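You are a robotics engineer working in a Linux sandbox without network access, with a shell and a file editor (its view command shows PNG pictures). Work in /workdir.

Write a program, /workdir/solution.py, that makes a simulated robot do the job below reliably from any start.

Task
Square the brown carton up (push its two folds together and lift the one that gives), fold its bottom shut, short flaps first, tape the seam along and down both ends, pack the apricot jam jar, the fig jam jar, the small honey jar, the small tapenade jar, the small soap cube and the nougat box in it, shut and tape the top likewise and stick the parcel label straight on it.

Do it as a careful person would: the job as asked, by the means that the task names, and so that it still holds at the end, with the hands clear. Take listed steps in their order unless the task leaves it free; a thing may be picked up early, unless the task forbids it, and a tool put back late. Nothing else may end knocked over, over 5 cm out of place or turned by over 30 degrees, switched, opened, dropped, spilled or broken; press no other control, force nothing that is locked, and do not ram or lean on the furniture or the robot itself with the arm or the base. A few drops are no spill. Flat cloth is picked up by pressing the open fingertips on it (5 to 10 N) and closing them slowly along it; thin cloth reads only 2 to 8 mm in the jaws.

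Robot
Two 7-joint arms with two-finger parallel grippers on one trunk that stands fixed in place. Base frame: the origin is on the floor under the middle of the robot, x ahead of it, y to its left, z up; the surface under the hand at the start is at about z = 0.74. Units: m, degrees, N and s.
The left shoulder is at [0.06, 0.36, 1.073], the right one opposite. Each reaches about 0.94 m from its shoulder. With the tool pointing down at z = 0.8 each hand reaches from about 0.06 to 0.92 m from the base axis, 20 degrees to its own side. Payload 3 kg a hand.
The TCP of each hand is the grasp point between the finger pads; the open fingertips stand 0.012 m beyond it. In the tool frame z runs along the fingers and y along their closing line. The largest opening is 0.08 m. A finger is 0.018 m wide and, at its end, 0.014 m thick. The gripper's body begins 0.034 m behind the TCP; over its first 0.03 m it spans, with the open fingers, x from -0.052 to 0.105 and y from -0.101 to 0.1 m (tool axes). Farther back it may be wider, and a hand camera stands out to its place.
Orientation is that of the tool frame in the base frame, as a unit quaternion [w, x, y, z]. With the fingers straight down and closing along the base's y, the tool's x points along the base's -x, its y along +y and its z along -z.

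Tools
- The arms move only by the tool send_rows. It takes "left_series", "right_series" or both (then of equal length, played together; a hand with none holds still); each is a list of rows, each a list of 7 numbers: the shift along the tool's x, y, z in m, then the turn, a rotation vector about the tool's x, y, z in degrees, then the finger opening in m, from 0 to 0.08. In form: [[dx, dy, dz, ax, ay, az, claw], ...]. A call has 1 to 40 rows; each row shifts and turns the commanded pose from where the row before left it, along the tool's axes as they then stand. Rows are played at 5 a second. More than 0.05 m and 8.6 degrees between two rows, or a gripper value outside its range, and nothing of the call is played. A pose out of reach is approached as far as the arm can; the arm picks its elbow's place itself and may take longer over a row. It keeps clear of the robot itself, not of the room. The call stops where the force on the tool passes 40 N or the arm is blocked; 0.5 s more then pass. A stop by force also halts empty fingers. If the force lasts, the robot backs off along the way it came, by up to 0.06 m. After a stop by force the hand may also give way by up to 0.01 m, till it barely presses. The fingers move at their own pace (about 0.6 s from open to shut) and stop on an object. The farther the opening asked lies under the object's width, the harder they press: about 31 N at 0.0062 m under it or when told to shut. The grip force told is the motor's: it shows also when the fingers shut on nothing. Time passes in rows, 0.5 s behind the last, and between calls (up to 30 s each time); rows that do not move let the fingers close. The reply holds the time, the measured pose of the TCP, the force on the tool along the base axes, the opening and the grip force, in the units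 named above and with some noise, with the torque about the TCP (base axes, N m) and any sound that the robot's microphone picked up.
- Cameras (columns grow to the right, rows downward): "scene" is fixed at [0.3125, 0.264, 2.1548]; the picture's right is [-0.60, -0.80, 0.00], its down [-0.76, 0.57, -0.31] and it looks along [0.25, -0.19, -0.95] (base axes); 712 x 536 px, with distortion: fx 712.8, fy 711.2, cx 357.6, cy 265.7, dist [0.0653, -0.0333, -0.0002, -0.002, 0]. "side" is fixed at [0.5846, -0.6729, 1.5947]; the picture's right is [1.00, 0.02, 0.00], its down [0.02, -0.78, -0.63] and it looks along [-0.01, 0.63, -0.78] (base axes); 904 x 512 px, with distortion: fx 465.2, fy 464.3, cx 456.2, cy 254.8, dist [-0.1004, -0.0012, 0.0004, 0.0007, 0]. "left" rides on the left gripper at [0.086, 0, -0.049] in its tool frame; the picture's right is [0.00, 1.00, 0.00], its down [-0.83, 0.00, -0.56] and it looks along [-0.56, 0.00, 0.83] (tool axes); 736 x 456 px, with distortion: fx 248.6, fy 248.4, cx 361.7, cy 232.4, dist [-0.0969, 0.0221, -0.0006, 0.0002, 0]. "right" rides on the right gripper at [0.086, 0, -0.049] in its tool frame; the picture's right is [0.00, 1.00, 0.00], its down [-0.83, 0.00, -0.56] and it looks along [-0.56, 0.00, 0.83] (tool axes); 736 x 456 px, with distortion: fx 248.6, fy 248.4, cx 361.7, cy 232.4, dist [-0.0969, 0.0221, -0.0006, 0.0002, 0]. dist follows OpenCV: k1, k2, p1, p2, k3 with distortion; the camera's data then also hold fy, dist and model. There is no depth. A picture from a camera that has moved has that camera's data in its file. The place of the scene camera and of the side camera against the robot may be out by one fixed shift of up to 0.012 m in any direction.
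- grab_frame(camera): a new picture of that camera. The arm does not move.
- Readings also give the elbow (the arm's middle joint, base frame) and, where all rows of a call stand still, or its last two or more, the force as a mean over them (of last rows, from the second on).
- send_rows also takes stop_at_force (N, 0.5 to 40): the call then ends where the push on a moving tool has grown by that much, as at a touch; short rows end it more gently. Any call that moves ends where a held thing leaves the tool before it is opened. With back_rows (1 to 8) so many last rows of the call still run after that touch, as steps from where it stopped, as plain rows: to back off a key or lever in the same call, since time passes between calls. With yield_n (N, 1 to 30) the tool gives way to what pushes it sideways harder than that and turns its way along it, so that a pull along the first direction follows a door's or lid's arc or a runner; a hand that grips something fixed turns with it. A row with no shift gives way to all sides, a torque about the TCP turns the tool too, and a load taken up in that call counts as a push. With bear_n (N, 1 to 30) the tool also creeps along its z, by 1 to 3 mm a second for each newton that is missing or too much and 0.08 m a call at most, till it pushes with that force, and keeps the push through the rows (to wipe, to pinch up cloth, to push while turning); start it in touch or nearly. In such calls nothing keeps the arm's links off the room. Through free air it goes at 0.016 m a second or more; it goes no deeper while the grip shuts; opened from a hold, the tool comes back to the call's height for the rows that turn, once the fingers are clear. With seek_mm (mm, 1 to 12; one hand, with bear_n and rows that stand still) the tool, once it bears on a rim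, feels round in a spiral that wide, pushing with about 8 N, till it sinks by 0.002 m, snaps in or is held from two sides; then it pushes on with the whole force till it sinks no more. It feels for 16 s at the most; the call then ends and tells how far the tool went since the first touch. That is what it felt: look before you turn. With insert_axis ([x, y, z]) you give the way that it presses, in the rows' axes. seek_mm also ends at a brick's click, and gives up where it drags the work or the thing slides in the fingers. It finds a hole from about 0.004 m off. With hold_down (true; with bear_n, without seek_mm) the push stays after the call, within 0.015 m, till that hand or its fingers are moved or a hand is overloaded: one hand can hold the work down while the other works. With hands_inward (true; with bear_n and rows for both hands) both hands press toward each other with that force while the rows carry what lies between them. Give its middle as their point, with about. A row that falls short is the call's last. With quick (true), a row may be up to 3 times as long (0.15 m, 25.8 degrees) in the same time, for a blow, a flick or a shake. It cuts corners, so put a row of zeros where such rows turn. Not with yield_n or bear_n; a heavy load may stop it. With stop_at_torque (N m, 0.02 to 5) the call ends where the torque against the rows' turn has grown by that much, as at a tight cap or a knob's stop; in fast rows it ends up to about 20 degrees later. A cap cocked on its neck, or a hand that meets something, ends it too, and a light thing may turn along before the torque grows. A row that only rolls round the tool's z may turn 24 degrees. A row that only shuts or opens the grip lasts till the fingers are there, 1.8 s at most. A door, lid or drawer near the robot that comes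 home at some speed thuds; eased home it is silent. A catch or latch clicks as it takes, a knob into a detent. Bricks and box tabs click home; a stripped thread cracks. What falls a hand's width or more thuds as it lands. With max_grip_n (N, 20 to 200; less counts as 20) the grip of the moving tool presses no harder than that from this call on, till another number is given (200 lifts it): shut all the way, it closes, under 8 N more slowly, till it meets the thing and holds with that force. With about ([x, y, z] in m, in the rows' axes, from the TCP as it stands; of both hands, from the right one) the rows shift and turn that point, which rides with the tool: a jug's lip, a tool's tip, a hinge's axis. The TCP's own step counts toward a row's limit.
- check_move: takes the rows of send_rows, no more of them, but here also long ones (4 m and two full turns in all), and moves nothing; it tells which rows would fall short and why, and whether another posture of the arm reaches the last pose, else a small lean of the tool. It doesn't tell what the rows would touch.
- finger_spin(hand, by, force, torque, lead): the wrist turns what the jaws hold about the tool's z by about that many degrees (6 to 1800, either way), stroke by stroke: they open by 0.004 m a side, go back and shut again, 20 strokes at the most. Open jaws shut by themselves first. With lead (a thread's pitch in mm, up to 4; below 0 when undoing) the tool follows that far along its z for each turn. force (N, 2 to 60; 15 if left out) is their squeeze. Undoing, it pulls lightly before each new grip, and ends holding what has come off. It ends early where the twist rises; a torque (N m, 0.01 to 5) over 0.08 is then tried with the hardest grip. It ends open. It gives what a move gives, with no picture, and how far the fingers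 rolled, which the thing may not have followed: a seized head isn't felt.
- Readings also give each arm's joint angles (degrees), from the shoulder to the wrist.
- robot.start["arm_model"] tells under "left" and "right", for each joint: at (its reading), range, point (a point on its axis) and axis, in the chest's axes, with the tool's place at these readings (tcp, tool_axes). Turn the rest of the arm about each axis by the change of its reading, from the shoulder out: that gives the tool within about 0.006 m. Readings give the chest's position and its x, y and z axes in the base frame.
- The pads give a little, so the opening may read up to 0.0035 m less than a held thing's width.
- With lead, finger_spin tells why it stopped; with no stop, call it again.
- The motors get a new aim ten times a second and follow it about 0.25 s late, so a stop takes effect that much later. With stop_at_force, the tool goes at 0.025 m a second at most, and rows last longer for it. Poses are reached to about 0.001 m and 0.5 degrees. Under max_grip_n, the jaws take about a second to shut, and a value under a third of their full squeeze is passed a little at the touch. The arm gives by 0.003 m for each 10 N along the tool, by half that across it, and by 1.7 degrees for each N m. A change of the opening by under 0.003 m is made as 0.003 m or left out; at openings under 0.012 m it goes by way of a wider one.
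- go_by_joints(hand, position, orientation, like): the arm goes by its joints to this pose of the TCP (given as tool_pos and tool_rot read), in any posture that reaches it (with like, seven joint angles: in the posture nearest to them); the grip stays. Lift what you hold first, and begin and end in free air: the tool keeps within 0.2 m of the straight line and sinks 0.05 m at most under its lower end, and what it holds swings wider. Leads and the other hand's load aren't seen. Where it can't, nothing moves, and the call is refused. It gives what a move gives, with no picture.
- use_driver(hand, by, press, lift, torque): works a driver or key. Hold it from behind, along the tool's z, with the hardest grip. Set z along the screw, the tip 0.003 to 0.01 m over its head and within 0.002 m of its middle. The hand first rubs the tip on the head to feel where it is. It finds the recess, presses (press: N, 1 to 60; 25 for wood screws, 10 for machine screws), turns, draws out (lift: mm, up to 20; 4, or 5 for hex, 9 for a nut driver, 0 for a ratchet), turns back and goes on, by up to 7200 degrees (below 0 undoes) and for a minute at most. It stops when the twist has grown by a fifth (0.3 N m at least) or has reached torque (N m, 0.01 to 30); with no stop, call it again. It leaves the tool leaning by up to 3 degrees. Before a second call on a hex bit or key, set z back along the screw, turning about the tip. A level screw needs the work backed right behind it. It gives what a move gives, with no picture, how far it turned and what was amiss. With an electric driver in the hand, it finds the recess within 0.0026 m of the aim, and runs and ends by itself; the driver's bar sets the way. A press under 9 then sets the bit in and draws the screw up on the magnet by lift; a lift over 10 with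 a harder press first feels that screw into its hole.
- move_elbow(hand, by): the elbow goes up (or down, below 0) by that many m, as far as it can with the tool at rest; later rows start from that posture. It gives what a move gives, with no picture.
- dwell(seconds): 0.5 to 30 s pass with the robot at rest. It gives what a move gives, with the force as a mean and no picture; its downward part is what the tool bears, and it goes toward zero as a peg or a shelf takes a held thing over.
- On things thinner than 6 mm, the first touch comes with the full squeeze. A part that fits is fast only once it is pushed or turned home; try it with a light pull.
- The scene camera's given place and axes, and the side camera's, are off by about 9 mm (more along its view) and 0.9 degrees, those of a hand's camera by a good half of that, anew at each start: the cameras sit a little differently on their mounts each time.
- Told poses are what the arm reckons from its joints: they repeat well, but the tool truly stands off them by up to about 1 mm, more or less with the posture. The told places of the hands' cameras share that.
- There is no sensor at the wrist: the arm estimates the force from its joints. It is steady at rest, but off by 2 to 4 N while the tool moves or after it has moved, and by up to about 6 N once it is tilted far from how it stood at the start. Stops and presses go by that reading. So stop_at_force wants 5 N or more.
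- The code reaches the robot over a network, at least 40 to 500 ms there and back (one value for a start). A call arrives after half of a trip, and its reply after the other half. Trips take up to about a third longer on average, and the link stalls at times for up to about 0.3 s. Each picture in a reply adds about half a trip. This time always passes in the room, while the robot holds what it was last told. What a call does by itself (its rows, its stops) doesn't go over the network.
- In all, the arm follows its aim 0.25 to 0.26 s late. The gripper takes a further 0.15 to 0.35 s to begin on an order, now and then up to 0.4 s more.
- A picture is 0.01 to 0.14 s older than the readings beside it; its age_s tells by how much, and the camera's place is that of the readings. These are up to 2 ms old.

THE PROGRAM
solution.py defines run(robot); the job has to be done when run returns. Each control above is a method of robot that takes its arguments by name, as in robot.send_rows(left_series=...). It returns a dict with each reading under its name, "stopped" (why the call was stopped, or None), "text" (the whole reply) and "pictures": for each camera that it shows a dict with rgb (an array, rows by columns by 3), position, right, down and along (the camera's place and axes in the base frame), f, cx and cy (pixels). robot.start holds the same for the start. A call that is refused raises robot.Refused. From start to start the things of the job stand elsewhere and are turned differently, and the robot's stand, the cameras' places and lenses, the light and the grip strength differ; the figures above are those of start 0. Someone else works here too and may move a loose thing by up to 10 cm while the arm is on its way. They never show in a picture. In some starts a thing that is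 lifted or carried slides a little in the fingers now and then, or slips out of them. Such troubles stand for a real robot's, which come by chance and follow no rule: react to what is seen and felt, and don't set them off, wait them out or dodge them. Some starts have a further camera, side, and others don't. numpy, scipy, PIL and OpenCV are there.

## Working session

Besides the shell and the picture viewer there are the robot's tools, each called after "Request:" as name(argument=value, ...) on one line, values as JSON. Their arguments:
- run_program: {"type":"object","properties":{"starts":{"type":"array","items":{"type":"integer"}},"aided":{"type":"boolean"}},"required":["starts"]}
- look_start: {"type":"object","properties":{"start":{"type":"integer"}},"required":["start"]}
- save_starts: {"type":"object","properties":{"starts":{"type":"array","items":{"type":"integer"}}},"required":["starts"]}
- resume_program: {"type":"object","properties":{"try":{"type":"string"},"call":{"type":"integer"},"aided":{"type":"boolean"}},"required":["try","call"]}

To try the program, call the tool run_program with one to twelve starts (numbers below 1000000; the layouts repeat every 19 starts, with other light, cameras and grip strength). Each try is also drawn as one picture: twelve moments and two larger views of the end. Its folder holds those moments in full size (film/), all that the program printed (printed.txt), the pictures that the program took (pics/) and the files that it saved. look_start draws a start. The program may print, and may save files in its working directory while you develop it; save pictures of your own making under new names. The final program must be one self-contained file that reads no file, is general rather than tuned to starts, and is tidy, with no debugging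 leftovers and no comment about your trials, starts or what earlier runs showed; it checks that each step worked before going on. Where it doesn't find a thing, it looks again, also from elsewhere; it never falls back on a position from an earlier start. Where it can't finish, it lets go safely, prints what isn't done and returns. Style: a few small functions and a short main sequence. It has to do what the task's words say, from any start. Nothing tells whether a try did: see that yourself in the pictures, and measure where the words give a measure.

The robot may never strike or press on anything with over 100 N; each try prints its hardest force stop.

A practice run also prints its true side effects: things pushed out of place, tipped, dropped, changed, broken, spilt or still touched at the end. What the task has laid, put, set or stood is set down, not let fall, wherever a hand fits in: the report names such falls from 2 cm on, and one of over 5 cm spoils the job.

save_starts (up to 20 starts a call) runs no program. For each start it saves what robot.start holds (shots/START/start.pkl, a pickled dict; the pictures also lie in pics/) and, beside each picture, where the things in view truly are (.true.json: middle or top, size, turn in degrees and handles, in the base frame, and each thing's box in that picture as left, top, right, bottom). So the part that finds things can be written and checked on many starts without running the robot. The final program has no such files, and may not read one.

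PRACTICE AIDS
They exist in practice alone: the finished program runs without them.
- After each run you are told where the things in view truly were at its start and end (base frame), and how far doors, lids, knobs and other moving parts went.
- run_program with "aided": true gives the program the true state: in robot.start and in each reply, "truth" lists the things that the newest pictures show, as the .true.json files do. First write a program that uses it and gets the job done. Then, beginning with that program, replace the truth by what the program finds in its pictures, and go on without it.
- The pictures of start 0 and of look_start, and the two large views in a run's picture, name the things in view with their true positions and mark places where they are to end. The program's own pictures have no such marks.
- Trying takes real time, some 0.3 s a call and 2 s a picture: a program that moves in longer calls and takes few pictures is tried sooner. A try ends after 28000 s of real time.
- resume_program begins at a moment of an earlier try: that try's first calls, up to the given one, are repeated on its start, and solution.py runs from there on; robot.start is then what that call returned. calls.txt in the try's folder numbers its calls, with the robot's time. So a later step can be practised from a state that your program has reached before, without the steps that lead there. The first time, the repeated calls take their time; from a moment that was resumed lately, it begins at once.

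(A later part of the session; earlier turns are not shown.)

```bash
cd /workdir && cat src/b_eye.py
```

```text
# ---------------------------------------------------------------- cameras

# logarithms of red over green, green over blue, and green
COLOURS = {'white': (0.05, 0.04, 5.2), 'black': (0.1, 0.03, 3.6), 'steel': (0.08, 0.05, 4.9), 'slate': (-0.02, -0.06, 4.0),
           'green': (-0.5, 0.38, 4.5), 'olive': (0.03, 0.58, 4.65), 'purple': (0.44, -0.4, 3.9),
           'orange': (0.58, 1.0, 4.45), 'yellow': (0.25, 1.0, 4.85)}


class View:
    """A picture with its camera, whose place on its mount is put right by `error` (shift, turn)."""

    def __init__(self, picture, error=np.zeros(6)):
        told = Rotation.from_matrix(np.column_stack([picture[k] for k in ('right', 'down', 'along')]))
        self.place = picture['position'] + told.apply(error[:3])
        self.axes = (told * Rotation.from_rotvec(error[3:])).as_matrix()
        self.focus = vec(picture['f'], picture.get('fy', picture['f']))
        self.centre, self.dist = vec(picture['cx'], picture['cy']), vec(*picture.get('dist', [0] * 5))
        self.picture, self.rgb, self.maps = picture, np.asarray(picture['rgb'], np.uint8), {}

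    def pixels(self, points):
        local = (points - self.place) @ self.axes
        depth = np.maximum(local[..., 2], 1e-3)
        x, y = local[..., 0] / depth, local[..., 1] / depth
        k1, k2, p1, p2, k3 = self.dist
        r2 = np.minimum(x * x + y * y, 5)
        scale = 1 + r2 * (k1 + r2 * (k2 + r2 * k3)) + 2 * (p1 * y + p2 * x)
        return (np.stack([x * scale + p2 * r2, y * scale + p1 * r2], -1) * self.focus + self.centre).astype(np.float32)

    def on_table(self, pixels):
        plain = (np.reshape(pixels, (-1, 1, 2)).astype(float) - self.centre) / self.focus
        plain = cv2.undistortPointsIter(plain, np.eye(3), self.dist, None, None, (3, 20, 1e-9))[:, 0]
        rays = np.c_[plain, np.ones(len(plain))] @ self.axes.T
        return self.place + rays * (TABLE - self.place[2]) / rays[:, 2:]

    def feature(self, kind):
        """Per pixel: its likeness to a colour, its 'tone' toward yellow, or an 'edge' as a vector at twice its angle."""
        red, green, blue = cv2.split(np.log(cv2.GaussianBlur(self.rgb.astype(np.float32), (0, 0), 0.7) + 12))
        if kind == 'tone':
            return green - blue
        if kind in COLOURS:
            tones = np.dstack([red - green, np.minimum(green - blue, 1), green])
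            return np.exp(-(((tones - COLOURS[kind]) / (0.2, 0.3, 0.9)) ** 2).sum(2)).astype(np.float32)
        gy, gx = np.gradient(np.dstack([0.3 * red + 0.5 * green + 0.2 * blue, 2 * (red - green), green - blue]), axis=(0, 1))
        strength = (gx * gx + gy * gy).sum(2, keepdims=True)
        return np.dstack([(gx * gx - gy * gy).sum(2), (2 * gx * gy).sum(2)]) / (strength + 0.001)

    def read(self, kind, pixels, blur=1):
        if (kind, blur) not in self.maps:
            self.maps[kind, blur] = cv2.GaussianBlur(self.feature(kind), (0, 0), blur)
        return cv2.remap(self.maps[kind, blur], pixels, None, cv2.INTER_LINEAR)


def table_features(view):
    """Features of the picture as seen from straight above: their places, pixels and marks."""
    steps = np.arange(-0.32, 0.32, 0.001)
    grid = np.stack(np.broadcast_arrays(0.64 + steps[:, None], 0.28 * np.sign(view.place[1]) + steps, TABLE), -1)
    plan = cv2.remap(np.ascontiguousarray(view.rgb[..., 1]), view.pixels(grid), None, cv2.INTER_LINEAR)
    points, marks = cv2.SIFT_create(3000, contrastThreshold=0.008, enable_precise_upscale=True).detectAndCompute(plan, None)
    places = grid[0, 0] + 0.001 * np.array([(p.pt[1], p.pt[0], 0) for p in points])
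    return places, view.pixels(places), marks


def mount_error(pictures):
    """The shift and turn of a hand's camera that make its pictures agree with each other."""
    pairs = []
    for (i, a), (j, b) in combinations(enumerate(table_features(View(p)) for p in pictures), 2):
        near = (np.abs(a[0][:, None, :2] - b[0][:, :2]).max(2) < 0.05).astype(np.uint8)
        same = [m[0] for m in cv2.BFMatcher().knnMatch(a[2], b[2], 2, near)
                if len(m) == 2 and m[0].distance < 0.7 * m[1].distance]
        if same:
            pairs.append((i, j, a[1][[m.queryIdx for m in same]], b[1][[m.trainIdx for m in same]]))

    def misses(error):
        views, out = [View(p, error) for p in pictures], [0.1 * error]
        for i, j, a, b in pairs:
            a, b, base = views[i].on_table(a), views[j].on_table(b), views[i].place - views[j].place
            way = base - (a - views[i].place) * base[2] / (TABLE - views[i].place[2])
            way /= np.linalg.norm(way, axis=1, keepdims=True)       # a feature above the table misses only this way
            out.append(np.cross(a - b, way)[:, 2])
        return np.concatenate(out)

    error = np.zeros(6)
    for scale in (0.003, 0.001, 0.0006):
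        error = least_squares(misses, error, loss='arctan', f_scale=scale).x
    return error


# ---------------------------------------------------------------- fitting shapes to pictures

# short strokes along a thing's edges, points of known colour, panels (corner, side, side) that may hide strokes
Shape = namedtuple('Shape', 'lines spots panels', defaults=({}, ()))
SURE, CLEAR, FAIR = 0.7, 0.47, 0.35     # how well a shape matches


def placed(points, poses):
    """The points of a shape at each of the poses (x, y, yaw)."""
    x, y, yaw = np.reshape(poses, (-1, 3)).T[..., None]
    u, v, z = np.reshape(points, (-1, 3)).T
    return np.stack(np.broadcast_arrays(x + u * cos(yaw) - v * sin(yaw), y + u * sin(yaw) + v * cos(yaw), z), -1)


def strokes(*lines):
    """Cuts lines, each given by its corners, into short strokes."""
    out = []
    for corners in lines:
        for a, b in zip(corners, corners[1:]):
            points = np.linspace(a, b, int(np.linalg.norm(b - a) / 0.008) + 2)
            out.append(np.stack([points[:-1], points[1:]], 1))
    return np.vstack(out)


def ring(x, y, z, radius, first=0, last=360):
    return np.array([(x + radius * cos(a), y + radius * sin(a), z) for a in arc(first, last)])


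def oblong(half_x, half_y, z):
    return np.array([(u * half_x, v * half_y, z) for u, v in ((1, 1), (-1, 1), (-1, -1), (1, -1), (1, 1))])


def of_panels(panels):
    return Shape(strokes(*([o, o + a, o + a + b, o + b, o] for o, a, b in panels)), panels=panels)


def in_sight(shape, pose, view):
    """The strokes that none of the shape's panels hides."""
    eye = turn(Z, -pose[2]) @ (view.place - vec(*pose[:2], 0))
    middles, seen = shape.lines.mean(1), np.ones(len(shape.lines), bool)
    for origin, a, b in shape.panels:
        local = np.linalg.inv(np.column_stack([a, b, unit(np.cross(a, b))]))
        near, far = local @ (eye - origin), (middles - origin) @ local.T
        hit = near + (far - near) * near[2] / (near[2] - far[:, 2:] + 1e-9)
        seen &= (far[:, 2] * np.sign(near[2]) > -0.004) | (np.abs(hit[:, :2] - 0.5).max(1) > 0.5)
    return shape.lines[seen]


def clarity(view, lines, poses, blur):
    """How well the picture's edges follow each of the strokes at each of the poses, from -1 to 1."""
    ends = view.pixels(placed(lines, poses))
    u, v = np.moveaxis(ends[:, 1::2] - ends[:, ::2], -1, 0)
    edge = view.read('edge', (ends[:, 1::2] + ends[:, ::2]) / 2, blur)
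    return (edge[..., 0] * (v * v - u * u) - edge[..., 1] * 2 * u * v) / (u * u + v * v + 1e-6)


def fit(views, shape, guess, spans):
    """The pose within `spans` of the guess at which the shape matches the views best, and how well it does."""
    sights = [(view, in_sight(shape, guess, view)) for view in views]

    def merit(poses, blur, skip=1):
        out = []
        for part in np.array_split(poses, len(poses) // 1000 + 1):
            edges = np.hstack([clarity(view, lines[::skip], part, blur) for view, lines in sights]).mean(1)
            colours = [np.mean([view.read(colour, view.pixels(placed(points, part)), blur).mean(1) for view in views], 0)
                       for colour, points in shape.spots.items()]
            out.append(np.prod([np.maximum(edges, 0), *colours], 0) ** (1 / (1 + len(colours))))
        return np.concatenate(out)

    pitch = vec(0.007, 0.007, 0.8 / np.abs(shape.lines[..., :2]).max() ** 0.9)
    poses = guess + np.array(list(product(*(p * np.arange(-(s // p), s // p + 1) for s, p in zip(spans, pitch)))))
    poses = poses[np.argsort(-merit(poses, 4, sum(len(lines) for _, lines in sights) // 120 + 1))[:60]]
    steps = np.array(list(product((0, -1, 1), repeat=3))) * pitch * np.sign(spans)
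    for blur, size in ((2.5, 0.5), (1.5, 0.3), (1, 0.15), (1, 0.1), (1, 0.05), (1, 0.03)):
        around = poses[:, None] + size * steps
        merits = merit(around.reshape(-1, 3), blur).reshape(len(poses), -1)
        order = np.argsort(-merits.max(1))[:len(poses) // 3 + 1]
        poses = around[order, merits[order].argmax(1)]
    return poses[0], merits.max()


# ---------------------------------------------------------------- the shapes of the things

FLAP, ZOOM = 0.07, 5
HALF_LONG, HALF_WIDE = 0.1015, 0.0715      # centre to the middle of a wall
ON_FLAPS, ON_BOTTOM = 0.1665, 0.098        # height of the shut upper face
TRAY, FEEDER = TABLE + 0.005, TABLE + 0.0755
PLATE = ((-0.038, 0.022), (-0.037, -0.032), (0.099, -0.045), (0.14, -0.055), (0.145, -0.046), (0.063, 0.0255), (-0.038, 0.022))

Good = namedtuple('Good', 'name colour width height grip slot')
GOODS = [Good('apricot jam jar', 'orange', 0.041, 0.058, 0.017, (1, -1)),
         Good('fig jam jar', 'purple', 0.041, 0.058, 0.017, (1, 1)),
         Good('small honey jar', 'yellow', 0.041, 0.058, 0.017, (-1, -1)),
         Good('small tapenade jar', 'black', 0.041, 0.058, 0.017, (-1, 1)),
         Good('small soap cube', 'olive', 0.046, 0.045, 0.014, (0, -1)),
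         Good('nougat box', 'white', 0.05, 0.04, 0.012, (0, 1))]


def flat_shape(angle):
    """The upper layer of the flat carton, which is open by `angle`: a short and a long wall with their flaps."""
    fold, short, panels = vec(-0.17, 0, TABLE + 0.0058), 0.14 * vec(cos(angle), 0, sin(angle)), []
    for first, wall, hinge in ((fold, short, 0.0445 * Y), (fold + short, 0.2 * X, 0.0475 * Y)):
        slot = 0.003 * unit(wall)
        panels.append((first - hinge, wall, 2 * hinge))
        panels += [(first + slot + s * hinge, wall - 2 * slot, s * FLAP * Y) for s in (-1, 1)]
    return of_panels(panels)


def lying_shape(half_y, half_z, ends):
    """The carton lying open toward the robot, with flaps standing out from these ends."""
    corners, panels = oblong(half_y, half_z, 0)[:, [2, 0, 1]] + (TABLE + half_z) * Z, []
    for a, b in zip(corners, corners[1:]):
        slot = 0.005 * unit(b - a)
        panels.append((a - 0.047 * X, b - a, 0.094 * X))
        panels += [(a + slot + 0.047 * end * X, b - a - 2 * slot, FLAP * end * X) for end in ends]
    return of_panels(panels)


def box_shape(height, angles):
    """The standing carton with its upper flaps (near, far, left, right) at these angles: 0 is upright, 90 shut."""
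    corners = oblong(HALF_LONG + 0.001, HALF_WIDE + 0.001, TABLE + 0.001)
    panels = [(a, b - a, (height - 0.003) * Z) for a, b in zip(corners, corners[1:])]
    for side, angle in zip((-X, X, Y, -Y), angles):
        reach, half, sunk = (HALF_LONG, 0.067, 0.0045) if side[0] else (HALF_WIDE, 0.097, 0.0015)
        edge = half * np.cross(Z, side)
        panels.append((reach * side + (TABLE + height - sunk) * Z - edge, 2 * edge, FLAP * (Z * cos(angle) - side * sin(angle))))
    return of_panels(panels)


def gun_shape(face):
    """The tape gun lying with its roll up (1) or its steel plate up (-1)."""
    top, mirror = TABLE + 0.058, vec(1, face, 1)
    handle = [np.linspace((-0.15, y, TABLE + 0.038), (-0.045, y, TABLE + 0.038), 12) for y in (-0.027, -0.016, -0.005)]
    if face > 0:
        lines = [ring(0.035, 0.009, top - 0.003, r) for r in (0.0365, 0.054)]
        spots = {'green': np.vstack([handle[1], ring(0.035, 0.009, top, 0.028)]), 'orange': ring(0.035, 0.009, top, 0.046)}
    else:
        lines = [np.c_[PLATE, [top] * 7], ring(0.035, 0.009, top - 0.005, 0.054, 20, 160)]
        spots = {'green': handle[1], 'orange': ring(0.035, 0.009, top - 0.005, 0.046, 40, 140),
                 'steel': ring(0.02, -0.007, top, 0.018)}
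    return Shape(strokes(*lines, *handle[::2]) * mirror, {colour: points * mirror for colour, points in spots.items()})


def standing_gun_shape(side):
    """The tape gun standing on an edge, with its plate to the left (1) or to the right (-1) of its nose."""
    rot, lift = turn(Y, -7 if side > 0 else -20) @ turn(X, 90 * side), (TABLE + 0.049) * Z
    handle = oblong(0.032, 0.016, 0)[:4, [0, 2, 1]] + (-0.122, 0.009 * side - 0.016, 0)
    roller = oblong(0.015, 0.024, 0)[:4, [0, 2, 1]] + (0.142, 0.003 * side - 0.05, 0)
    rims = [ring(0.035, 0.009, z, 0.054, 100 * side - 60, 100 * side + 60) for z in (-0.024, 0.024)]
    plate = np.c_[PLATE[4:] if side > 0 else PLATE[1:4], [-0.0275] * 3]
    tape = [ring(0.035, 0.009, z, 0.054, 100 * side - 30, 100 * side + 30) for z in (-0.012, 0.012)]
    tape.append(np.linspace((0.142, 0.012 * side - 0.05, -0.018), (0.142, 0.012 * side - 0.05, 0.018), 8))
    return Shape(strokes(plate, *rims, *[handle, roller, roller[[3, 0]]] * 2) @ rot.T + lift, {'orange': np.vstack(tape) @ rot.T + lift})


def held_gun_shape():
    """Handle, plate and roll as the hand that holds the gun sees them: along its x, z and -y, enlarged for a finer fit."""
    sides = [vec((-0.0265, -0.0145, y), (0.055, -0.0145, y)) for y in (-0.00975, 0.00975)]
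    ends = [vec((-0.0315, -0.016, -0.006), (-0.0315, -0.016, 0.006)),
            *(vec((-0.0135, z, -0.026), (-0.0135, z, -0.038)) for z in (0.026, 0.029))]
    rim = ring(-0.0865, -0.025, 0.0235, 0.054, -75, -20)[:, [0, 2, 1]]
    return Shape(strokes(*(ZOOM * line for line in (*sides, *ends, *ends, rim))))


def good_shape(good, floor):
    top, half = floor + good.height, good.width / 2
    if good.slot[0]:
        return Shape(strokes(ring(0, 0, top, half), ring(0, 0, top, 0.016)),
                     {good.colour: ring(0, 0, top, 0.0185), 'white': ring(0, 0, top, 0.012)})
    return Shape(strokes(oblong(half, half, top)), {good.colour: strokes(oblong(half - 0.006, half - 0.006, top))[:, 0]})


def label_shape(z, ground=None):
    spots = {'white': strokes(oblong(0.053, 0.034, z))[:, 0]}
    if ground:
        spots[ground] = np.array([(x, y, z) for x in (-0.02, 0, 0.02, 0.04) for y in (-0.048, 0.048)])
    return Shape(strokes(oblong(0.057, 0.038, z)), spots)
```

```bash
cd /workdir && ./B && python fake.py 2>&1 | tail -3
```

```text
UNDEFINED hand in top
UNDEFINED side in top
UNDEFINED form in top
UNDEFINED angle in top
#386 let_go |r 790,-140,1155 e 0,-0,-0 F 0,0,0 |  NOTE ['rip']
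Stopped, as the tape does not lie as it should. Not done: shut and tape the bottom; turn the carton over; pack the goods; fold the top; shut and tape 
680.8999999999994 85
```

Request:
run_program(starts=[107,108,109,110,111,112,113,114,115,116,117,118], aided=true)

```text
start 107: the program ran to its end; ended at 977 s after 400 calls; force stops 0; side effects: none; picture: runs/068_start107/film.png
truly, at the start (base frame, m): brown carton middle [0.572, -0.003, 0.741], turned -95.0 degrees; apricot jam jar middle [0.705, 0.26, 0.774], turned -100.0 degrees; brown carton inside top [0.53, 0.001, 0.813], turned -95.0 degrees; fig jam jar middle [0.691, 0.179, 0.774], turned -100.0 degrees; small honey jar middle [0.789, 0.245, 0.774], turned -100.0 degrees; small tapenade jar middle [0.774, 0.165, 0.774], turned -100.0 degrees; small soap cube middle [0.621, 0.275, 0.767], turned -100.0 degrees; nougat box middle [0.607, 0.194, 0.765], turned -100.0 degrees; parcel label middle [0.636, -0.512, 0.815], turned -83.0 degrees; green tape gun middle [0.581, -0.331, 0.769], turned -2.0 degrees; brown carton right wall middle [0.557, -0.173, 0.744], turned to 2.0 degrees (shut 90.0, open 0.0); brown carton back wall middle [0.559, -0.143, 0.75], turned to 178.0 degrees (shut 90.0, open 0.0); brown carton back top flap middle [0.642, -0.15, 0.75], turned to 0.0 degrees (shut 90.0, open 0.0); brown carton right bottom flap middle [0.477, -0.165, 0.744], turned to -0.0 degrees (shut 90.0, open 0.0); brown carton back bottom flap middle [0.477, -0.135, 0.75], turned to 0.0 degrees (shut 90.0, open 0.0); brown carton left bottom flap middle [0.496, 0.034, 0.747], turned to 0.0 degrees (shut 90.0, open 0.0)
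truly, at the end (base frame, m): brown carton middle [0.57, 0.03, 0.789], turned 0.0 degrees; apricot jam jar middle [0.64, -0.071, 0.775], turned -99.0 degrees; brown carton inside top [0.57, -0.041, 0.747], turned 0.0 degrees; fig jam jar middle [0.634, -0.004, 0.775], turned -98.0 degrees; small honey jar middle [0.502, -0.072, 0.775], turned -100.0 degrees; small tapenade jar middle [0.501, -0.006, 0.775], turned -99.0 degrees; small soap cube middle [0.57, -0.073, 0.765], turned -91.0 degrees; nougat box middle [0.569, -0.005, 0.763], turned -90.0 degrees; parcel label middle [0.562, -0.015, 0.838], turned -90.0 degrees; brown carton back top flap middle [0.571, -0.077, 0.836], turned to 90.1 degrees (shut 90.0, open 0.0); brown carton left top flap middle [0.504, -0.04, 0.833], turned to 89.9 degrees (shut 90.0, open 0.0); green tape gun middle [0.584, -0.326, 0.769], turned 1.0 degrees; brown carton back wall middle [0.571, -0.113, 0.789], turned to 90.8 degrees (shut 90.0, open 0.0); brown carton left wall middle [0.469, -0.041, 0.789], turned to 89.2 degrees (shut 90.0, open 0.0); brown carton front top flap middle [0.57, -0.005, 0.836], turned to 90.2 degrees (shut 90.0, open 0.0); brown carton right top flap middle [0.636, -0.042, 0.833], turned to 89.9 degrees (shut 90.0, open 0.0)
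truly, parts that move: brown carton right wall turns from 90 (shut) to 0 (open) degrees: 2 at the start, 2 to 133.6 on the way, 89.2 at the end; brown carton back wall turns from 90 (shut) to 0 (open) degrees: 178 at the start, 46.4 to 178 on the way, 90.8 at the end; brown carton back top flap turns from 90 (shut) to 0 (open) degrees: 0 at the start, -123.2 to 90.3 on the way, 90.1 at the end; brown carton right bottom flap turns from 90 (shut) to 0 (open) degrees: -0 at the start, -0 to 102.8 on the way, 89.7 at the end; brown carton back bottom flap turns from 90 (shut) to 0 (open) degrees: 0 at the start, -57.1 to 90.3 on the way, 90 at the end; brown carton left bottom flap turns from 90 (shut) to 0 (open) degrees: 0 at the start, 0 to 102.5 on the way, 89.7 at the end; brown carton right top flap turns from 90 (shut) to 0 (open) degrees: -0 at the start, -98.7 to 113.4 on the way, 89.9 at the end; brown carton left wall turns from 90 (shut) to 0 (open) degrees: 2 at the start, 2 to 100.3 on the way, 89.2 at the end

start 108: the program ran to its end; ended at 971 s after 417 calls; force stops 0; side effects: none; picture: runs/068_start108/film.png
truly, at the start (base frame, m): brown carton middle [0.579, 0.154, 0.741], turned -90.0 degrees; apricot jam jar middle [0.694, 0.478, 0.774], turned -47.0 degrees; brown carton inside top [0.537, 0.154, 0.813], turned -90.0 degrees; fig jam jar middle [0.75, 0.419, 0.774], turned -47.0 degrees; small honey jar middle [0.756, 0.537, 0.774], turned -47.0 degrees; small tapenade jar middle [0.812, 0.477, 0.774], turned -47.0 degrees; small soap cube middle [0.632, 0.42, 0.767], turned -47.0 degrees; nougat box middle [0.688, 0.36, 0.765], turned -47.0 degrees; parcel label middle [0.64, -0.364, 0.815], turned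 -76.0 degrees; brown carton back bottom flap middle [0.497, 0.013, 0.75], turned to 0.0 degrees (shut 90.0, open 0.0); brown carton right bottom flap middle [0.501, -0.017, 0.744], turned to -0.0 degrees (shut 90.0, open 0.0); brown carton back wall middle [0.58, 0.014, 0.75], turned to 178.0 degrees (shut 90.0, open 0.0); brown carton back top flap middle [0.663, 0.015, 0.75], turned to 0.0 degrees (shut 90.0, open 0.0); brown carton front bottom flap middle [0.496, 0.153, 0.741], turned to 0.0 degrees (shut 90.0, open 0.0); brown carton left bottom flap middle [0.499, 0.183, 0.747], turned to 0.0 degrees (shut 90.0, open 0.0); green tape gun middle [0.619, -0.202, 0.769], turned -2.0 degrees
truly, at the end (base frame, m): brown carton middle [0.568, 0.086, 0.789], turned 0.0 degrees; apricot jam jar middle [0.638, -0.016, 0.775], turned -45.0 degrees; brown carton inside top [0.568, 0.014, 0.747], turned 0.0 degrees; fig jam jar middle [0.638, 0.05, 0.775], turned -45.0 degrees; small honey jar middle [0.498, -0.017, 0.775], turned -46.0 degrees; small tapenade jar middle [0.499, 0.051, 0.775], turned -46.0 degrees; small soap cube middle [0.568, -0.018, 0.765], turned -90.0 degrees; nougat box middle [0.569, 0.051, 0.763], turned -90.0 degrees; parcel label middle [0.56, 0.039, 0.838], turned -91.0 degrees; brown carton front top flap middle [0.568, 0.05, 0.836], turned to 90.3 degrees (shut 90.0, open 0.0); brown carton left top flap middle [0.503, 0.015, 0.833], turned to 89.9 degrees (shut 90.0, open 0.0); brown carton back top flap middle [0.569, -0.022, 0.836], turned to 90.1 degrees (shut 90.0, open 0.0); green tape gun middle [0.621, -0.199, 0.769], turned 1.0 degrees; label feeder middle [0.665, -0.358, 0.777], turned -76.0 degrees; brown carton back wall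 middle [0.569, -0.058, 0.789], turned to 90.6 degrees (shut 90.0, open 0.0); brown carton left wall middle [0.467, 0.014, 0.789], turned to 89.4 degrees (shut 90.0, open 0.0)
truly, parts that move: brown carton back bottom flap turns from 90 (shut) to 0 (open) degrees: 0 at the start, -57.4 to 90.3 on the way, 90 at the end; brown carton right bottom flap turns from 90 (shut) to 0 (open) degrees: -0 at the start, -0 to 102.8 on the way, 89.7 at the end; brown carton back wall turns from 90 (shut) to 0 (open) degrees: 178 at the start, 46.4 to 178 on the way, 90.6 at the end; brown carton back top flap turns from 90 (shut) to 0 (open) degrees: 0 at the start, -123.2 to 90.3 on the way, 90.1 at the end; brown carton front bottom flap turns from 90 (shut) to 0 (open) degrees: 0 at the start, -56.8 to 90.3 on the way, 90 at the end; brown carton left bottom flap turns from 90 (shut) to 0 (open) degrees: 0 at the start, 0 to 102.9 on the way, 89.7 at the end; brown carton left wall turns from 90 (shut) to 0 (open) degrees: 2 at the start, 2 to 103.7 on the way, 89.4 at the end; brown carton left top flap turns from 90 (shut) to 0 (open) degrees: 0 at the start, -99 to 114 on the way, 89.9 at the end

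start 109: the program ran to its end; ended at 915 s after 404 calls; force stops 0; side effects: none; picture: runs/068_start109/film.png
truly, at the start (base frame, m): brown carton middle [0.608, 0.136, 0.741], turned -80.0 degrees; apricot jam jar middle [0.75, 0.424, 0.774], turned -166.0 degrees; brown carton inside top [0.567, 0.129, 0.813], turned -80.0 degrees; fig jam jar middle [0.671, 0.405, 0.774], turned -166.0 degrees; small honey jar middle [0.771, 0.342, 0.774], turned -166.0 degrees; small tapenade jar middle [0.691, 0.322, 0.774], turned -166.0 degrees; small soap cube middle [0.73, 0.507, 0.767], turned -166.0 degrees; nougat box middle [0.65, 0.487, 0.765], turned -166.0 degrees; parcel label middle [0.715, -0.356, 0.815], turned -107.0 degrees; brown carton back bottom flap middle [0.55, -0.016, 0.75], turned to 0.0 degrees (shut 90.0, open 0.0); brown carton right bottom flap middle [0.559, -0.045, 0.744], turned to -0.0 degrees (shut 90.0, open 0.0); brown carton back wall middle [0.632, -0.002, 0.75], turned to 178.0 degrees (shut 90.0, open 0.0); brown carton right wall middle [0.637, -0.032, 0.744], turned to 2.0 degrees (shut 90.0, open 0.0); brown carton front bottom flap middle [0.527, 0.122, 0.741], turned to 0.0 degrees (shut 90.0, open 0.0); green tape gun middle [0.648, -0.176, 0.769], turned -10.0 degrees; brown carton left bottom flap middle [0.525, 0.152, 0.747], turned to 0.0 degrees (shut 90.0, open 0.0)
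truly, at the end (base frame, m): brown carton middle [0.572, 0.104, 0.789], turned -1.0 degrees; apricot jam jar middle [0.641, 0.002, 0.775], turned -166.0 degrees; brown carton inside top [0.571, 0.033, 0.747], turned -1.0 degrees; fig jam jar middle [0.635, 0.068, 0.775], turned -166.0 degrees; small honey jar middle [0.503, 0.003, 0.775], turned -166.0 degrees; small tapenade jar middle [0.507, 0.069, 0.775], turned -168.0 degrees; small soap cube middle [0.573, 0.001, 0.765], turned 180.0 degrees; nougat box middle [0.576, 0.068, 0.763], turned 180.0 degrees; parcel label middle [0.564, 0.06, 0.838], turned -91.0 degrees; brown carton front top flap middle [0.572, 0.069, 0.836], turned to 90.2 degrees (shut 90.0, open 0.0); brown carton left top flap middle [0.506, 0.033, 0.833], turned to 89.9 degrees (shut 90.0, open 0.0); brown carton left wall middle [0.47, 0.033, 0.789], turned to 89.5 degrees (shut 90.0, open 0.0); brown carton back top flap middle [0.572, -0.003, 0.836], turned to 90.1 degrees (shut 90.0, open 0.0); brown carton back wall middle [0.572, -0.039, 0.789], turned to 90.5 degrees (shut 90.0, open 0.0); green tape gun middle [0.649, -0.174, 0.769], turned -8.0 degrees; brown carton right top flap middle [0.638, 0.032, 0.833], turned to 89.9 degrees (shut 90.0, open 0.0)
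truly, parts that move: brown carton back bottom flap turns from 90 (shut) to 0 (open) degrees: 0 at the start, -56.8 to 90.3 on the way, 90 at the end; brown carton right bottom flap turns from 90 (shut) to 0 (open) degrees: -0 at the start, -0 to 102.7 on the way, 89.7 at the end; brown carton back wall turns from 90 (shut) to 0 (open) degrees: 178 at the start, 45.8 to 178 on the way, 90.5 at the end; brown carton right wall turns from 90 (shut) to 0 (open) degrees: 2 at the start, 2 to 134.2 on the way, 89.5 at the end; brown carton front bottom flap turns from 90 (shut) to 0 (open) degrees: 0 at the start, -57.2 to 90.3 on the way, 90 at the end; brown carton left bottom flap turns from 90 (shut) to 0 (open) degrees: 0 at the start, 0 to 102.8 on the way, 89.7 at the end; brown carton left wall turns from 90 (shut) to 0 (open) degrees: 2 at the start, 2 to 105.9 on the way, 89.5 at the end; brown carton left top flap turns from 90 (shut) to 0 (open) degrees: 0 at the start, -99 to 111 on the way, 89.9 at the end

start 110: the program ran to its end; ended at 670 s after 307 calls; force stops 0; side effects: none; picture: runs/068_start110/film.png
truly, at the start (base frame, m): brown carton middle [0.653, 0.185, 0.741], turned -103.0 degrees; apricot jam jar middle [0.59, 0.487, 0.774], turned -86.0 degrees; brown carton inside top [0.612, 0.194, 0.813], turned -103.0 degrees; fig jam jar middle [0.596, 0.406, 0.774], turned -86.0 degrees; small honey jar middle [0.675, 0.493, 0.774], turned -86.0 degrees; small tapenade jar middle [0.681, 0.411, 0.774], turned -86.0 degrees; small soap cube middle [0.506, 0.482, 0.767], turned -86.0 degrees; nougat box middle [0.511, 0.4, 0.765], turned -86.0 degrees; parcel label middle [0.6, -0.363, 0.815], turned -86.0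 degrees; goods tray middle [0.593, 0.446, 0.748], turned -86.0 degrees; brown carton back bottom flap middle [0.541, 0.067, 0.75], turned to 0.0 degrees (shut 90.0, open 0.0); brown carton right bottom flap middle [0.537, 0.037, 0.744], turned to -0.0 degrees (shut 90.0, open 0.0); brown carton back wall middle [0.621, 0.048, 0.75], turned to 178.0 degrees (shut 90.0, open 0.0); brown carton front bottom flap middle [0.572, 0.203, 0.741], turned to 0.0 degrees (shut 90.0, open 0.0); brown carton left bottom flap middle [0.583, 0.232, 0.747], turned to 0.0 degrees (shut 90.0, open 0.0); green tape gun middle [0.605, -0.169, 0.769], turned 11.0 degrees
truly, at the end (base frame, m): brown carton middle [0.573, 0.117, 0.789], turned 0.0 degrees; apricot jam jar middle [0.645, 0.017, 0.775], turned -86.0 degrees; brown carton inside top [0.573, 0.045, 0.747], turned 0.0 degrees; fig jam jar middle [0.644, 0.083, 0.775], turned -85.0 degrees; small honey jar middle [0.507, 0.016, 0.775], turned -86.0 degrees; small tapenade jar middle [0.508, 0.082, 0.775], turned -86.0 degrees; small soap cube middle [0.578, 0.014, 0.765], turned -90.0 degrees; nougat box middle [0.577, 0.082, 0.763], turned -90.0 degrees; parcel label middle [0.6, -0.363, 0.815], turned -86.0 degrees; brown carton right top flap middle [0.702, 0.045, 0.856], turned to -49.9 degrees (shut 90.0, open 0.0); brown carton right wall middle [0.675, 0.045, 0.789], turned to 89.7 degrees (shut 90.0, open 0.0); brown carton back top flap middle [0.573, -0.059, 0.851], turned to -65.1 degrees (shut 90.0, open 0.0); brown carton front top flap middle [0.573, 0.151, 0.846], turned to -74.8 degrees (shut 90.0, open 0.0); brown carton right bottom flap middle [0.639, 0.045, 0.745], turned to 89.7 degrees (shut 90.0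, open 0.0); brown carton back wall middle [0.573, -0.027, 0.789], turned to 90.3 degrees (shut 90.0, open 0.0); brown carton back bottom flap middle [0.573, 0.009, 0.741], turned to 90.0 degrees (shut 90.0, open 0.0)
truly, parts that move: brown carton back bottom flap turns from 90 (shut) to 0 (open) degrees: 0 at the start, -57.1 to 90.3 on the way, 90 at the end; brown carton right bottom flap turns from 90 (shut) to 0 (open) degrees: -0 at the start, -0 to 102.7 on the way, 89.7 at the end; brown carton back wall turns from 90 (shut) to 0 (open) degrees: 178 at the start, 45 to 178 on the way, 90.3 at the end; brown carton front bottom flap turns from 90 (shut) to 0 (open) degrees: 0 at the start, -57.7 to 90.3 on the way, 90 at the end; brown carton left bottom flap turns from 90 (shut) to 0 (open) degrees: 0 at the start, 0 to 102.5 on the way, 89.7 at the end; brown carton left wall turns from 90 (shut) to 0 (open) degrees: 2 at the start, 2 to 96.7 on the way, 89.7 at the end; brown carton left top flap turns from 90 (shut) to 0 (open) degrees: 0 at the start, -98.6 to 1.1 on the way, -49.5 at the end; brown carton front top flap turns from 90 (shut) to 0 (open) degrees: 0 at the start, -144.5 to 0.8 on the way, -74.8 at the end

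start 111: the program ran to its end; ended at 1035 s after 410 calls; force stops 1, the hardest at 40 N; side effects: none; picture: runs/068_start111/film.png
truly, at the start (base frame, m): brown carton middle [0.629, 0.031, 0.741], turned -82.0 degrees; apricot jam jar middle [0.649, 0.33, 0.774], turned 172.0 degrees; brown carton inside top [0.588, 0.025, 0.813], turned -82.0 degrees; fig jam jar middle [0.568, 0.341, 0.774], turned 172.0 degrees; small honey jar middle [0.636, 0.245, 0.774], turned 172.0 degrees; small tapenade jar middle [0.555, 0.257, 0.774], turned 172.0 degrees; small soap cube middle [0.661, 0.414, 0.767], turned 172.0 degrees; nougat box middle [0.58, 0.426, 0.765], turned 172.0 degrees; parcel label middle [0.598, -0.456, 0.815], turned -100.0 degrees; brown carton front bottom flap middle [0.547, 0.02, 0.741], turned to 0.0 degrees (shut 90.0, open 0.0); brown carton back bottom flap middle [0.567, -0.119, 0.75], turned to 0.0 degrees (shut 90.0, open 0.0); brown carton left bottom flap middle [0.546, 0.05, 0.747], turned to 0.0 degrees (shut 90.0, open 0.0); brown carton back wall middle [0.649, -0.107, 0.75], turned to 178.0 degrees (shut 90.0, open 0.0); brown carton left wall middle [0.625, 0.061, 0.747], turned to 2.0 degrees (shut 90.0, open 0.0); goods tray middle [0.608, 0.336, 0.748], turned 172.0 degrees; brown carton left top flap middle [0.704, 0.072, 0.747], turned to 0.0 degrees (shut 90.0, open 0.0)
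truly, at the end (base frame, m): brown carton middle [0.571, 0.051, 0.789], turned 0.0 degrees; apricot jam jar middle [0.631, -0.051, 0.775], turned 172.0 degrees; brown carton inside top [0.57, -0.021, 0.747], turned 0.0 degrees; fig jam jar middle [0.639, 0.015, 0.775], turned 171.0 degrees; small honey jar middle [0.503, -0.051, 0.775], turned 171.0 degrees; small tapenade jar middle [0.503, 0.015, 0.775], turned 171.0 degrees; small soap cube middle [0.573, -0.054, 0.765], turned -179.0 degrees; nougat box middle [0.57, 0.014, 0.763], turned 179.0 degrees; parcel label middle [0.568, 0.005, 0.838], turned -90.0 degrees; brown carton back top flap middle [0.571, -0.057, 0.836], turned to 90.1 degrees (shut 90.0, open 0.0); brown carton left top flap middle [0.505, -0.02, 0.833], turned to 89.9 degrees (shut 90.0, open 0.0); brown carton back wall middle [0.571, -0.092, 0.789], turned to 90.6 degrees (shut 90.0, open 0.0); green tape gun middle [0.624, -0.263, 0.769], turned -1.0 degrees; goods tray middle [0.608, 0.336, 0.748], turned 172.0 degrees; brown carton front top flap middle [0.57, 0.015, 0.836], turned to 90.2 degrees (shut 90.0, open 0.0); brown carton left wall middle [0.469, -0.02, 0.789], turned to 89.4 degrees (shut 90.0, open 0.0)
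truly, parts that move: brown carton front bottom flap turns from 90 (shut) to 0 (open) degrees: 0 at the start, -56 to 90.3 on the way, 90 at the end; brown carton back bottom flap turns from 90 (shut) to 0 (open) degrees: 0 at the start, -57.6 to 90.3 on the way, 90 at the end; brown carton left bottom flap turns from 90 (shut) to 0 (open) degrees: 0 at the start, 0 to 102.5 on the way, 89.7 at the end; brown carton back wall turns from 90 (shut) to 0 (open) degrees: 178 at the start, 45.6 to 178 on the way, 90.6 at the end; brown carton left wall turns from 90 (shut) to 0 (open) degrees: 2 at the start, 2 to 134.4 on the way, 89.4 at the end; brown carton left top flap turns from 90 (shut) to 0 (open) degrees: 0 at the start, -99 to 113.5 on the way, 89.9 at the end; brown carton back top flap turns from 90 (shut) to 0 (open) degrees: 0 at the start, -123.8 to 90.3 on the way, 90.1 at the end; brown carton right bottom flap turns from 90 (shut) to 0 (open) degrees: -0 at the start, -0 to 102.8 on the way, 89.7 at the end

start 112: the program ran to its end; ended at 1053 s after 418 calls; force stops 0; side effects: none; picture: runs/068_start112/film.png
truly, at the start (base frame, m): brown carton middle [0.633, 0.06, 0.741], turned -64.0 degrees; apricot jam jar middle [0.627, 0.278, 0.774], turned 71.0 degrees; brown carton inside top [0.595, 0.042, 0.813], turned -64.0 degrees; fig jam jar middle [0.653, 0.356, 0.774], turned 71.0 degrees; small honey jar middle [0.546, 0.306, 0.774], turned 71.0 degrees; small tapenade jar middle [0.573, 0.384, 0.774], turned 71.0 degrees; small soap cube middle [0.707, 0.25, 0.767], turned 71.0 degrees; nougat box middle [0.734, 0.328, 0.765], turned 71.0 degrees; parcel label middle [0.665, -0.418, 0.815], turned -75.0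 degrees; brown carton back bottom flap middle [0.62, -0.102, 0.75], turned to 0.0 degrees (shut 90.0, open 0.0); brown carton back wall middle [0.695, -0.066, 0.75], turned to 178.0 degrees (shut 90.0, open 0.0); brown carton front bottom flap middle [0.559, 0.024, 0.741], turned to 0.0 degrees (shut 90.0, open 0.0); brown carton left bottom flap middle [0.548, 0.052, 0.747], turned to 0.0 degrees (shut 90.0, open 0.0); green tape gun middle [0.665, -0.245, 0.769], turned -4.0 degrees; brown carton left wall middle [0.62, 0.087, 0.747], turned to 2.0 degrees (shut 90.0, open 0.0); brown carton back top flap middle [0.769, -0.029, 0.75], turned to 0.0 degrees (shut 90.0, open 0.0)
truly, at the end (base frame, m): brown carton middle [0.572, 0.051, 0.789], turned 0.0 degrees; apricot jam jar middle [0.641, -0.05, 0.775], turned 71.0 degrees; brown carton inside top [0.572, -0.02, 0.747], turned 0.0 degrees; fig jam jar middle [0.642, 0.016, 0.775], turned 70.0 degrees; small honey jar middle [0.503, -0.05, 0.775], turned 67.0 degrees; small tapenade jar middle [0.503, 0.015, 0.775], turned 70.0 degrees; small soap cube middle [0.573, -0.051, 0.765], turned 90.0 degrees; nougat box middle [0.574, 0.017, 0.763], turned 90.0 degrees; parcel label middle [0.562, 0.007, 0.838], turned -91.0 degrees; brown carton back top flap middle [0.573, -0.056, 0.836], turned to 90.1 degrees (shut 90.0, open 0.0); brown carton left top flap middle [0.507, -0.02, 0.833], turned to 89.9 degrees (shut 90.0, open 0.0); brown carton back wall middle [0.573, -0.092, 0.789], turned to 90.6 degrees (shut 90.0, open 0.0); brown carton front top flap middle [0.572, 0.016, 0.836], turned to 90.2 degrees (shut 90.0, open 0.0); goods tray middle [0.64, 0.317, 0.748], turned 71.0 degrees; brown carton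 left wall middle [0.471, -0.02, 0.789], turned to 89.4 degrees (shut 90.0, open 0.0); green tape gun middle [0.666, -0.241, 0.769], turned -2.0 degrees
truly, parts that move: brown carton back bottom flap turns from 90 (shut) to 0 (open) degrees: 0 at the start, -57.3 to 90.3 on the way, 90 at the end; brown carton back wall turns from 90 (shut) to 0 (open) degrees: 178 at the start, 46.1 to 178 on the way, 90.6 at the end; brown carton front bottom flap turns from 90 (shut) to 0 (open) degrees: 0 at the start, -56.9 to 90.3 on the way, 90 at the end; brown carton left bottom flap turns from 90 (shut) to 0 (open) degrees: 0 at the start, 0 to 102.6 on the way, 89.7 at the end; brown carton left wall turns from 90 (shut) to 0 (open) degrees: 2 at the start, 2 to 133.9 on the way, 89.4 at the end; brown carton back top flap turns from 90 (shut) to 0 (open) degrees: 0 at the start, -123.3 to 90.3 on the way, 90.1 at the end; brown carton right bottom flap turns from 90 (shut) to 0 (open) degrees: -0 at the start, -0 to 102.5 on the way, 89.7 at the end; brown carton left top flap turns from 90 (shut) to 0 (open) degrees: 0 at the start, -98.9 to 113.2 on the way, 89.9 at the end

start 113: the program ran to its end; ended at 1008 s after 407 calls; force stops 0; side effects: none; picture: runs/068_start113/film.png
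truly, at the start (base frame, m): brown carton middle [0.612, -0.063, 0.741], turned -89.0 degrees; apricot jam jar middle [0.694, 0.233, 0.774], turned -134.0 degrees; brown carton inside top [0.57, -0.064, 0.813], turned -89.0 degrees; fig jam jar middle [0.636, 0.174, 0.774], turned -134.0 degrees; small honey jar middle [0.755, 0.174, 0.774], turned -134.0 degrees; small tapenade jar middle [0.697, 0.115, 0.774], turned -134.0 degrees; small soap cube middle [0.633, 0.292, 0.767], turned -134.0 degrees; nougat box middle [0.576, 0.234, 0.765], turned -134.0 degrees; parcel label middle [0.659, -0.562, 0.815], turned -84.0 degrees; brown carton back wall middle [0.615, -0.203, 0.75], turned to 178.0 degrees (shut 90.0, open 0.0); brown carton back bottom flap middle [0.532, -0.205, 0.75], turned to 0.0 degrees (shut 90.0, open 0.0); brown carton right bottom flap middle [0.536, -0.235, 0.744], turned to -0.0 degrees (shut 90.0, open 0.0); brown carton back top flap middle [0.698, -0.201, 0.75], turned to 0.0 degrees (shut 90.0, open 0.0); green tape gun middle [0.59, -0.378, 0.769], turned 8.0 degrees; goods tray middle [0.665, 0.204, 0.748], turned -134.0 degrees; brown carton front bottom flap middle [0.529, -0.065, 0.741], turned to 0.0 degrees (shut 90.0, open 0.0)
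truly, at the end (base frame, m): brown carton middle [0.574, -0.009, 0.789], turned -1.0 degrees; apricot jam jar middle [0.643, -0.11, 0.775], turned -135.0 degrees; brown carton inside top [0.573, -0.08, 0.747], turned -1.0 degrees; fig jam jar middle [0.645, -0.046, 0.775], turned -135.0 degrees; small honey jar middle [0.507, -0.111, 0.775], turned -135.0 degrees; small tapenade jar middle [0.508, -0.043, 0.775], turned -135.0 degrees; small soap cube middle [0.575, -0.113, 0.765], turned -91.0 degrees; nougat box middle [0.575, -0.045, 0.763], turned -90.0 degrees; parcel label middle [0.565, -0.055, 0.838], turned -90.0 degrees; brown carton back top flap middle [0.573, -0.117, 0.836], turned to 90.1 degrees (shut 90.0, open 0.0); brown carton left top flap middle [0.507, -0.079, 0.833], turned to 89.9 degrees (shut 90.0, open 0.0); brown carton back wall middle [0.573, -0.152, 0.789], turned to 90.4 degrees (shut 90.0, open 0.0); brown carton left wall middle [0.472, -0.079, 0.789], turned to 89.6 degrees (shut 90.0, open 0.0); brown carton front top flap middle [0.573, -0.044, 0.836], turned to 90.2 degrees (shut 90.0, open 0.0); green tape gun middle [0.594, -0.389, 0.769], turned 10.0 degrees; brown carton right top flap middle [0.639, -0.081, 0.833], turned to 89.9 degrees (shut 90.0, open 0.0)
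truly, parts that move: brown carton back wall turns from 90 (shut) to 0 (open) degrees: 178 at the start, 45.7 to 178 on the way, 90.4 at the end; brown carton back bottom flap turns from 90 (shut) to 0 (open) degrees: 0 at the start, -57 to 90.3 on the way, 90 at the end; brown carton right bottom flap turns from 90 (shut) to 0 (open) degrees: -0 at the start, -0 to 102.9 on the way, 89.7 at the end; brown carton back top flap turns from 90 (shut) to 0 (open) degrees: 0 at the start, -122.4 to 90.3 on the way, 90.1 at the end; brown carton front bottom flap turns from 90 (shut) to 0 (open) degrees: 0 at the start, -57.1 to 90.3 on the way, 90 at the end; brown carton right top flap turns from 90 (shut) to 0 (open) degrees: -0 at the start, -97.9 to 112.3 on the way, 89.9 at the end; brown carton left wall turns from 90 (shut) to 0 (open) degrees: 2 at the start, 2 to 134.3 on the way, 89.6 at the end; brown carton front top flap turns from 90 (shut) to 0 (open) degrees: 0 at the start, -145.2 to 90.3 on the way, 90.2 at the end

start 114: the program ran to its end; ended at 944 s after 413 calls; force stops 0; side effects: none; picture: runs/068_start114/film.png
truly, at the start (base frame, m): brown carton middle [0.552, 0.057, 0.741], turned -55.0 degrees; apricot jam jar middle [0.734, 0.365, 0.774], turned -134.0 degrees; brown carton inside top [0.517, 0.033, 0.813], turned -55.0 degrees; fig jam jar middle [0.677, 0.305, 0.774], turned -134.0 degrees; small honey jar middle [0.796, 0.306, 0.774], turned -134.0 degrees; small tapenade jar middle [0.739, 0.247, 0.774], turned -134.0 degrees; small soap cube middle [0.673, 0.423, 0.767], turned -134.0 degrees; nougat box middle [0.616, 0.364, 0.765], turned -134.0 degrees; parcel label middle [0.62, -0.454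, 0.815], turned -99.0 degrees; brown carton back bottom flap middle [0.564, -0.105, 0.75], turned to 0.0 degrees (shut 90.0, open 0.0); brown carton right bottom flap middle [0.584, -0.128, 0.744], turned to -0.0 degrees (shut 90.0, open 0.0); brown carton back wall middle [0.632, -0.058, 0.75], turned to 178.0 degrees (shut 90.0, open 0.0); brown carton right wall middle [0.649, -0.082, 0.744], turned to 2.0 degrees (shut 90.0, open 0.0); goods tray middle [0.706, 0.335, 0.748], turned -134.0 degrees; green tape gun middle [0.606, -0.292, 0.769], turned -6.0 degrees; brown carton front bottom flap middle [0.484, 0.009, 0.741], turned to 0.0 degrees (shut 90.0, open 0.0)
truly, at the end (base frame, m): brown carton middle [0.572, 0.047, 0.789], turned 0.0 degrees; apricot jam jar middle [0.642, -0.055, 0.775], turned -135.0 degrees; brown carton inside top [0.572, -0.024, 0.747], turned 0.0 degrees; fig jam jar middle [0.643, 0.012, 0.775], turned -135.0 degrees; small honey jar middle [0.511, -0.055, 0.775], turned -136.0 degrees; small tapenade jar middle [0.506, 0.013, 0.775], turned -135.0 degrees; small soap cube middle [0.574, -0.057, 0.765], turned -90.0 degrees; nougat box middle [0.574, 0.012, 0.763], turned -90.0 degrees; parcel label middle [0.566, 0.001, 0.838], turned -90.0 degrees; brown carton back top flap middle [0.573, -0.061, 0.836], turned to 90.1 degrees (shut 90.0, open 0.0); brown carton left top flap middle [0.506, -0.024, 0.833], turned to 89.9 degrees (shut 90.0, open 0.0); green tape gun middle [0.612, -0.289, 0.769], turned -4.0 degrees; brown carton back wall middle [0.573, -0.096, 0.789], turned to 90.7 degrees (shut 90.0, open 0.0); brown carton front top flap middle [0.572, 0.012, 0.836], turned to 90.2 degrees (shut 90.0, open 0.0); brown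 carton left wall middle [0.471, -0.024, 0.789], turned to 89.3 degrees (shut 90.0, open 0.0); brown carton right top flap middle [0.638, -0.025, 0.833], turned to 89.9 degrees (shut 90.0, open 0.0)
truly, parts that move: brown carton back bottom flap turns from 90 (shut) to 0 (open) degrees: 0 at the start, -56.8 to 90.3 on the way, 90 at the end; brown carton right bottom flap turns from 90 (shut) to 0 (open) degrees: -0 at the start, -0 to 102.8 on the way, 89.7 at the end; brown carton back wall turns from 90 (shut) to 0 (open) degrees: 178 at the start, 45.4 to 178 on the way, 90.7 at the end; brown carton right wall turns from 90 (shut) to 0 (open) degrees: 2 at the start, 2 to 134.6 on the way, 89.3 at the end; brown carton front bottom flap turns from 90 (shut) to 0 (open) degrees: 0 at the start, -57.9 to 90.3 on the way, 90 at the end; brown carton left top flap turns from 90 (shut) to 0 (open) degrees: 0 at the start, -97.6 to 112.7 on the way, 89.9 at the end; brown carton left wall turns from 90 (shut) to 0 (open) degrees: 2 at the start, 2 to 99.8 on the way, 89.3 at the end; brown carton left bottom flap turns from 90 (shut) to 0 (open) degrees: 0 at the start, 0 to 102.7 on the way, 89.7 at the end

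start 115: the program ran to its end; ended at 1022 s after 434 calls; force stops 0; side effects: none; picture: runs/068_start115/film.png
truly, at the start (base frame, m): brown carton middle [0.616, -0.018, 0.741], turned -71.0 degrees; apricot jam jar middle [0.778, 0.273, 0.774], turned -89.0 degrees; brown carton inside top [0.576, -0.032, 0.813], turned -71.0 degrees; fig jam jar middle [0.779, 0.191, 0.774], turned -89.0 degrees; small honey jar middle [0.863, 0.274, 0.774], turned -89.0 degrees; small tapenade jar middle [0.864, 0.192, 0.774], turned -89.0 degrees; small soap cube middle [0.693, 0.272, 0.767], turned -89.0 degrees; nougat box middle [0.694, 0.19, 0.765], turned -89.0 degrees; parcel label middle [0.74, -0.507, 0.815], turned -87.0 degrees; brown carton back wall middle [0.66, -0.151, 0.75], turned to 178.0 degrees (shut 90.0, open 0.0); brown carton back bottom flap middle [0.582, -0.178, 0.75], turned to 0.0 degrees (shut 90.0, open 0.0); brown carton back top flap middle [0.739, -0.124, 0.75], turned to 0.0 degrees (shut 90.0, open 0.0); green tape gun middle [0.664, -0.318, 0.769], turned 1.0 degrees; brown carton front bottom flap middle [0.537, -0.045, 0.741], turned to 0.0 degrees (shut 90.0, open 0.0); brown carton left wall middle [0.606, 0.01, 0.747], turned to 2.0 degrees (shut 90.0, open 0.0); brown carton left bottom flap middle [0.531, -0.015, 0.747], turned to 0.0 degrees (shut 90.0, open 0.0)
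truly, at the end (base frame, m): brown carton middle [0.567, 0.036, 0.789], turned 1.0 degrees; apricot jam jar middle [0.635, -0.064, 0.775], turned -88.0 degrees; brown carton inside top [0.568, -0.036, 0.747], turned 1.0 degrees; fig jam jar middle [0.634, 0.003, 0.775], turned -88.0 degrees; small honey jar middle [0.495, -0.065, 0.775], turned -89.0 degrees; small tapenade jar middle [0.492, 0.002, 0.775], turned -89.0 degrees; small soap cube middle [0.568, -0.067, 0.765], turned -90.0 degrees; nougat box middle [0.567, 0.0, 0.763], turned -89.0 degrees; parcel label middle [0.566, -0.01, 0.838], turned -89.0 degrees; brown carton back top flap middle [0.569, -0.072, 0.836], turned to 90.0 degrees (shut 90.0, open 0.0); brown carton left top flap middle [0.502, -0.037, 0.833], turned to 89.9 degrees (shut 90.0, open 0.0); brown carton back wall middle [0.569, -0.107, 0.789], turned to 90.0 degrees (shut 90.0, open 0.0); brown carton left wall middle [0.467, -0.037, 0.789], turned to 90.0 degrees (shut 90.0, open 0.0); brown carton front top flap middle [0.568, 0.0, 0.836], turned to 90.2 degrees (shut 90.0, open 0.0); brown carton right top flap middle [0.634, -0.035, 0.833], turned to 89.9 degrees (shut 90.0, open 0.0); green tape gun middle [0.669, -0.316, 0.769], turned 3.0 degrees
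truly, parts that move: brown carton back wall turns from 90 (shut) to 0 (open) degrees: 178 at the start, 46.3 to 178 on the way, 90 at the end; brown carton back bottom flap turns from 90 (shut) to 0 (open) degrees: 0 at the start, -56.6 to 90.3 on the way, 90 at the end; brown carton back top flap turns from 90 (shut) to 0 (open) degrees: 0 at the start, -123.4 to 90.3 on the way, 90 at the end; brown carton front bottom flap turns from 90 (shut) to 0 (open) degrees: 0 at the start, -58 to 90.3 on the way, 90 at the end; brown carton left wall turns from 90 (shut) to 0 (open) degrees: 2 at the start, 2 to 133.7 on the way, 90 at the end; brown carton left bottom flap turns from 90 (shut) to 0 (open) degrees: 0 at the start, 0 to 102.9 on the way, 89.7 at the end; brown carton right bottom flap turns from 90 (shut) to 0 (open) degrees: -0 at the start, -0 to 102.9 on the way, 89.7 at the end; brown carton right top flap turns from 90 (shut) to 0 (open) degrees: -0 at the start, -98.4 to 113.8 on the way, 89.9 at the end

start 116: the program ran to its end; ended at 932 s after 423 calls; force stops 0; side effects: none; picture: runs/068_start116/film.png
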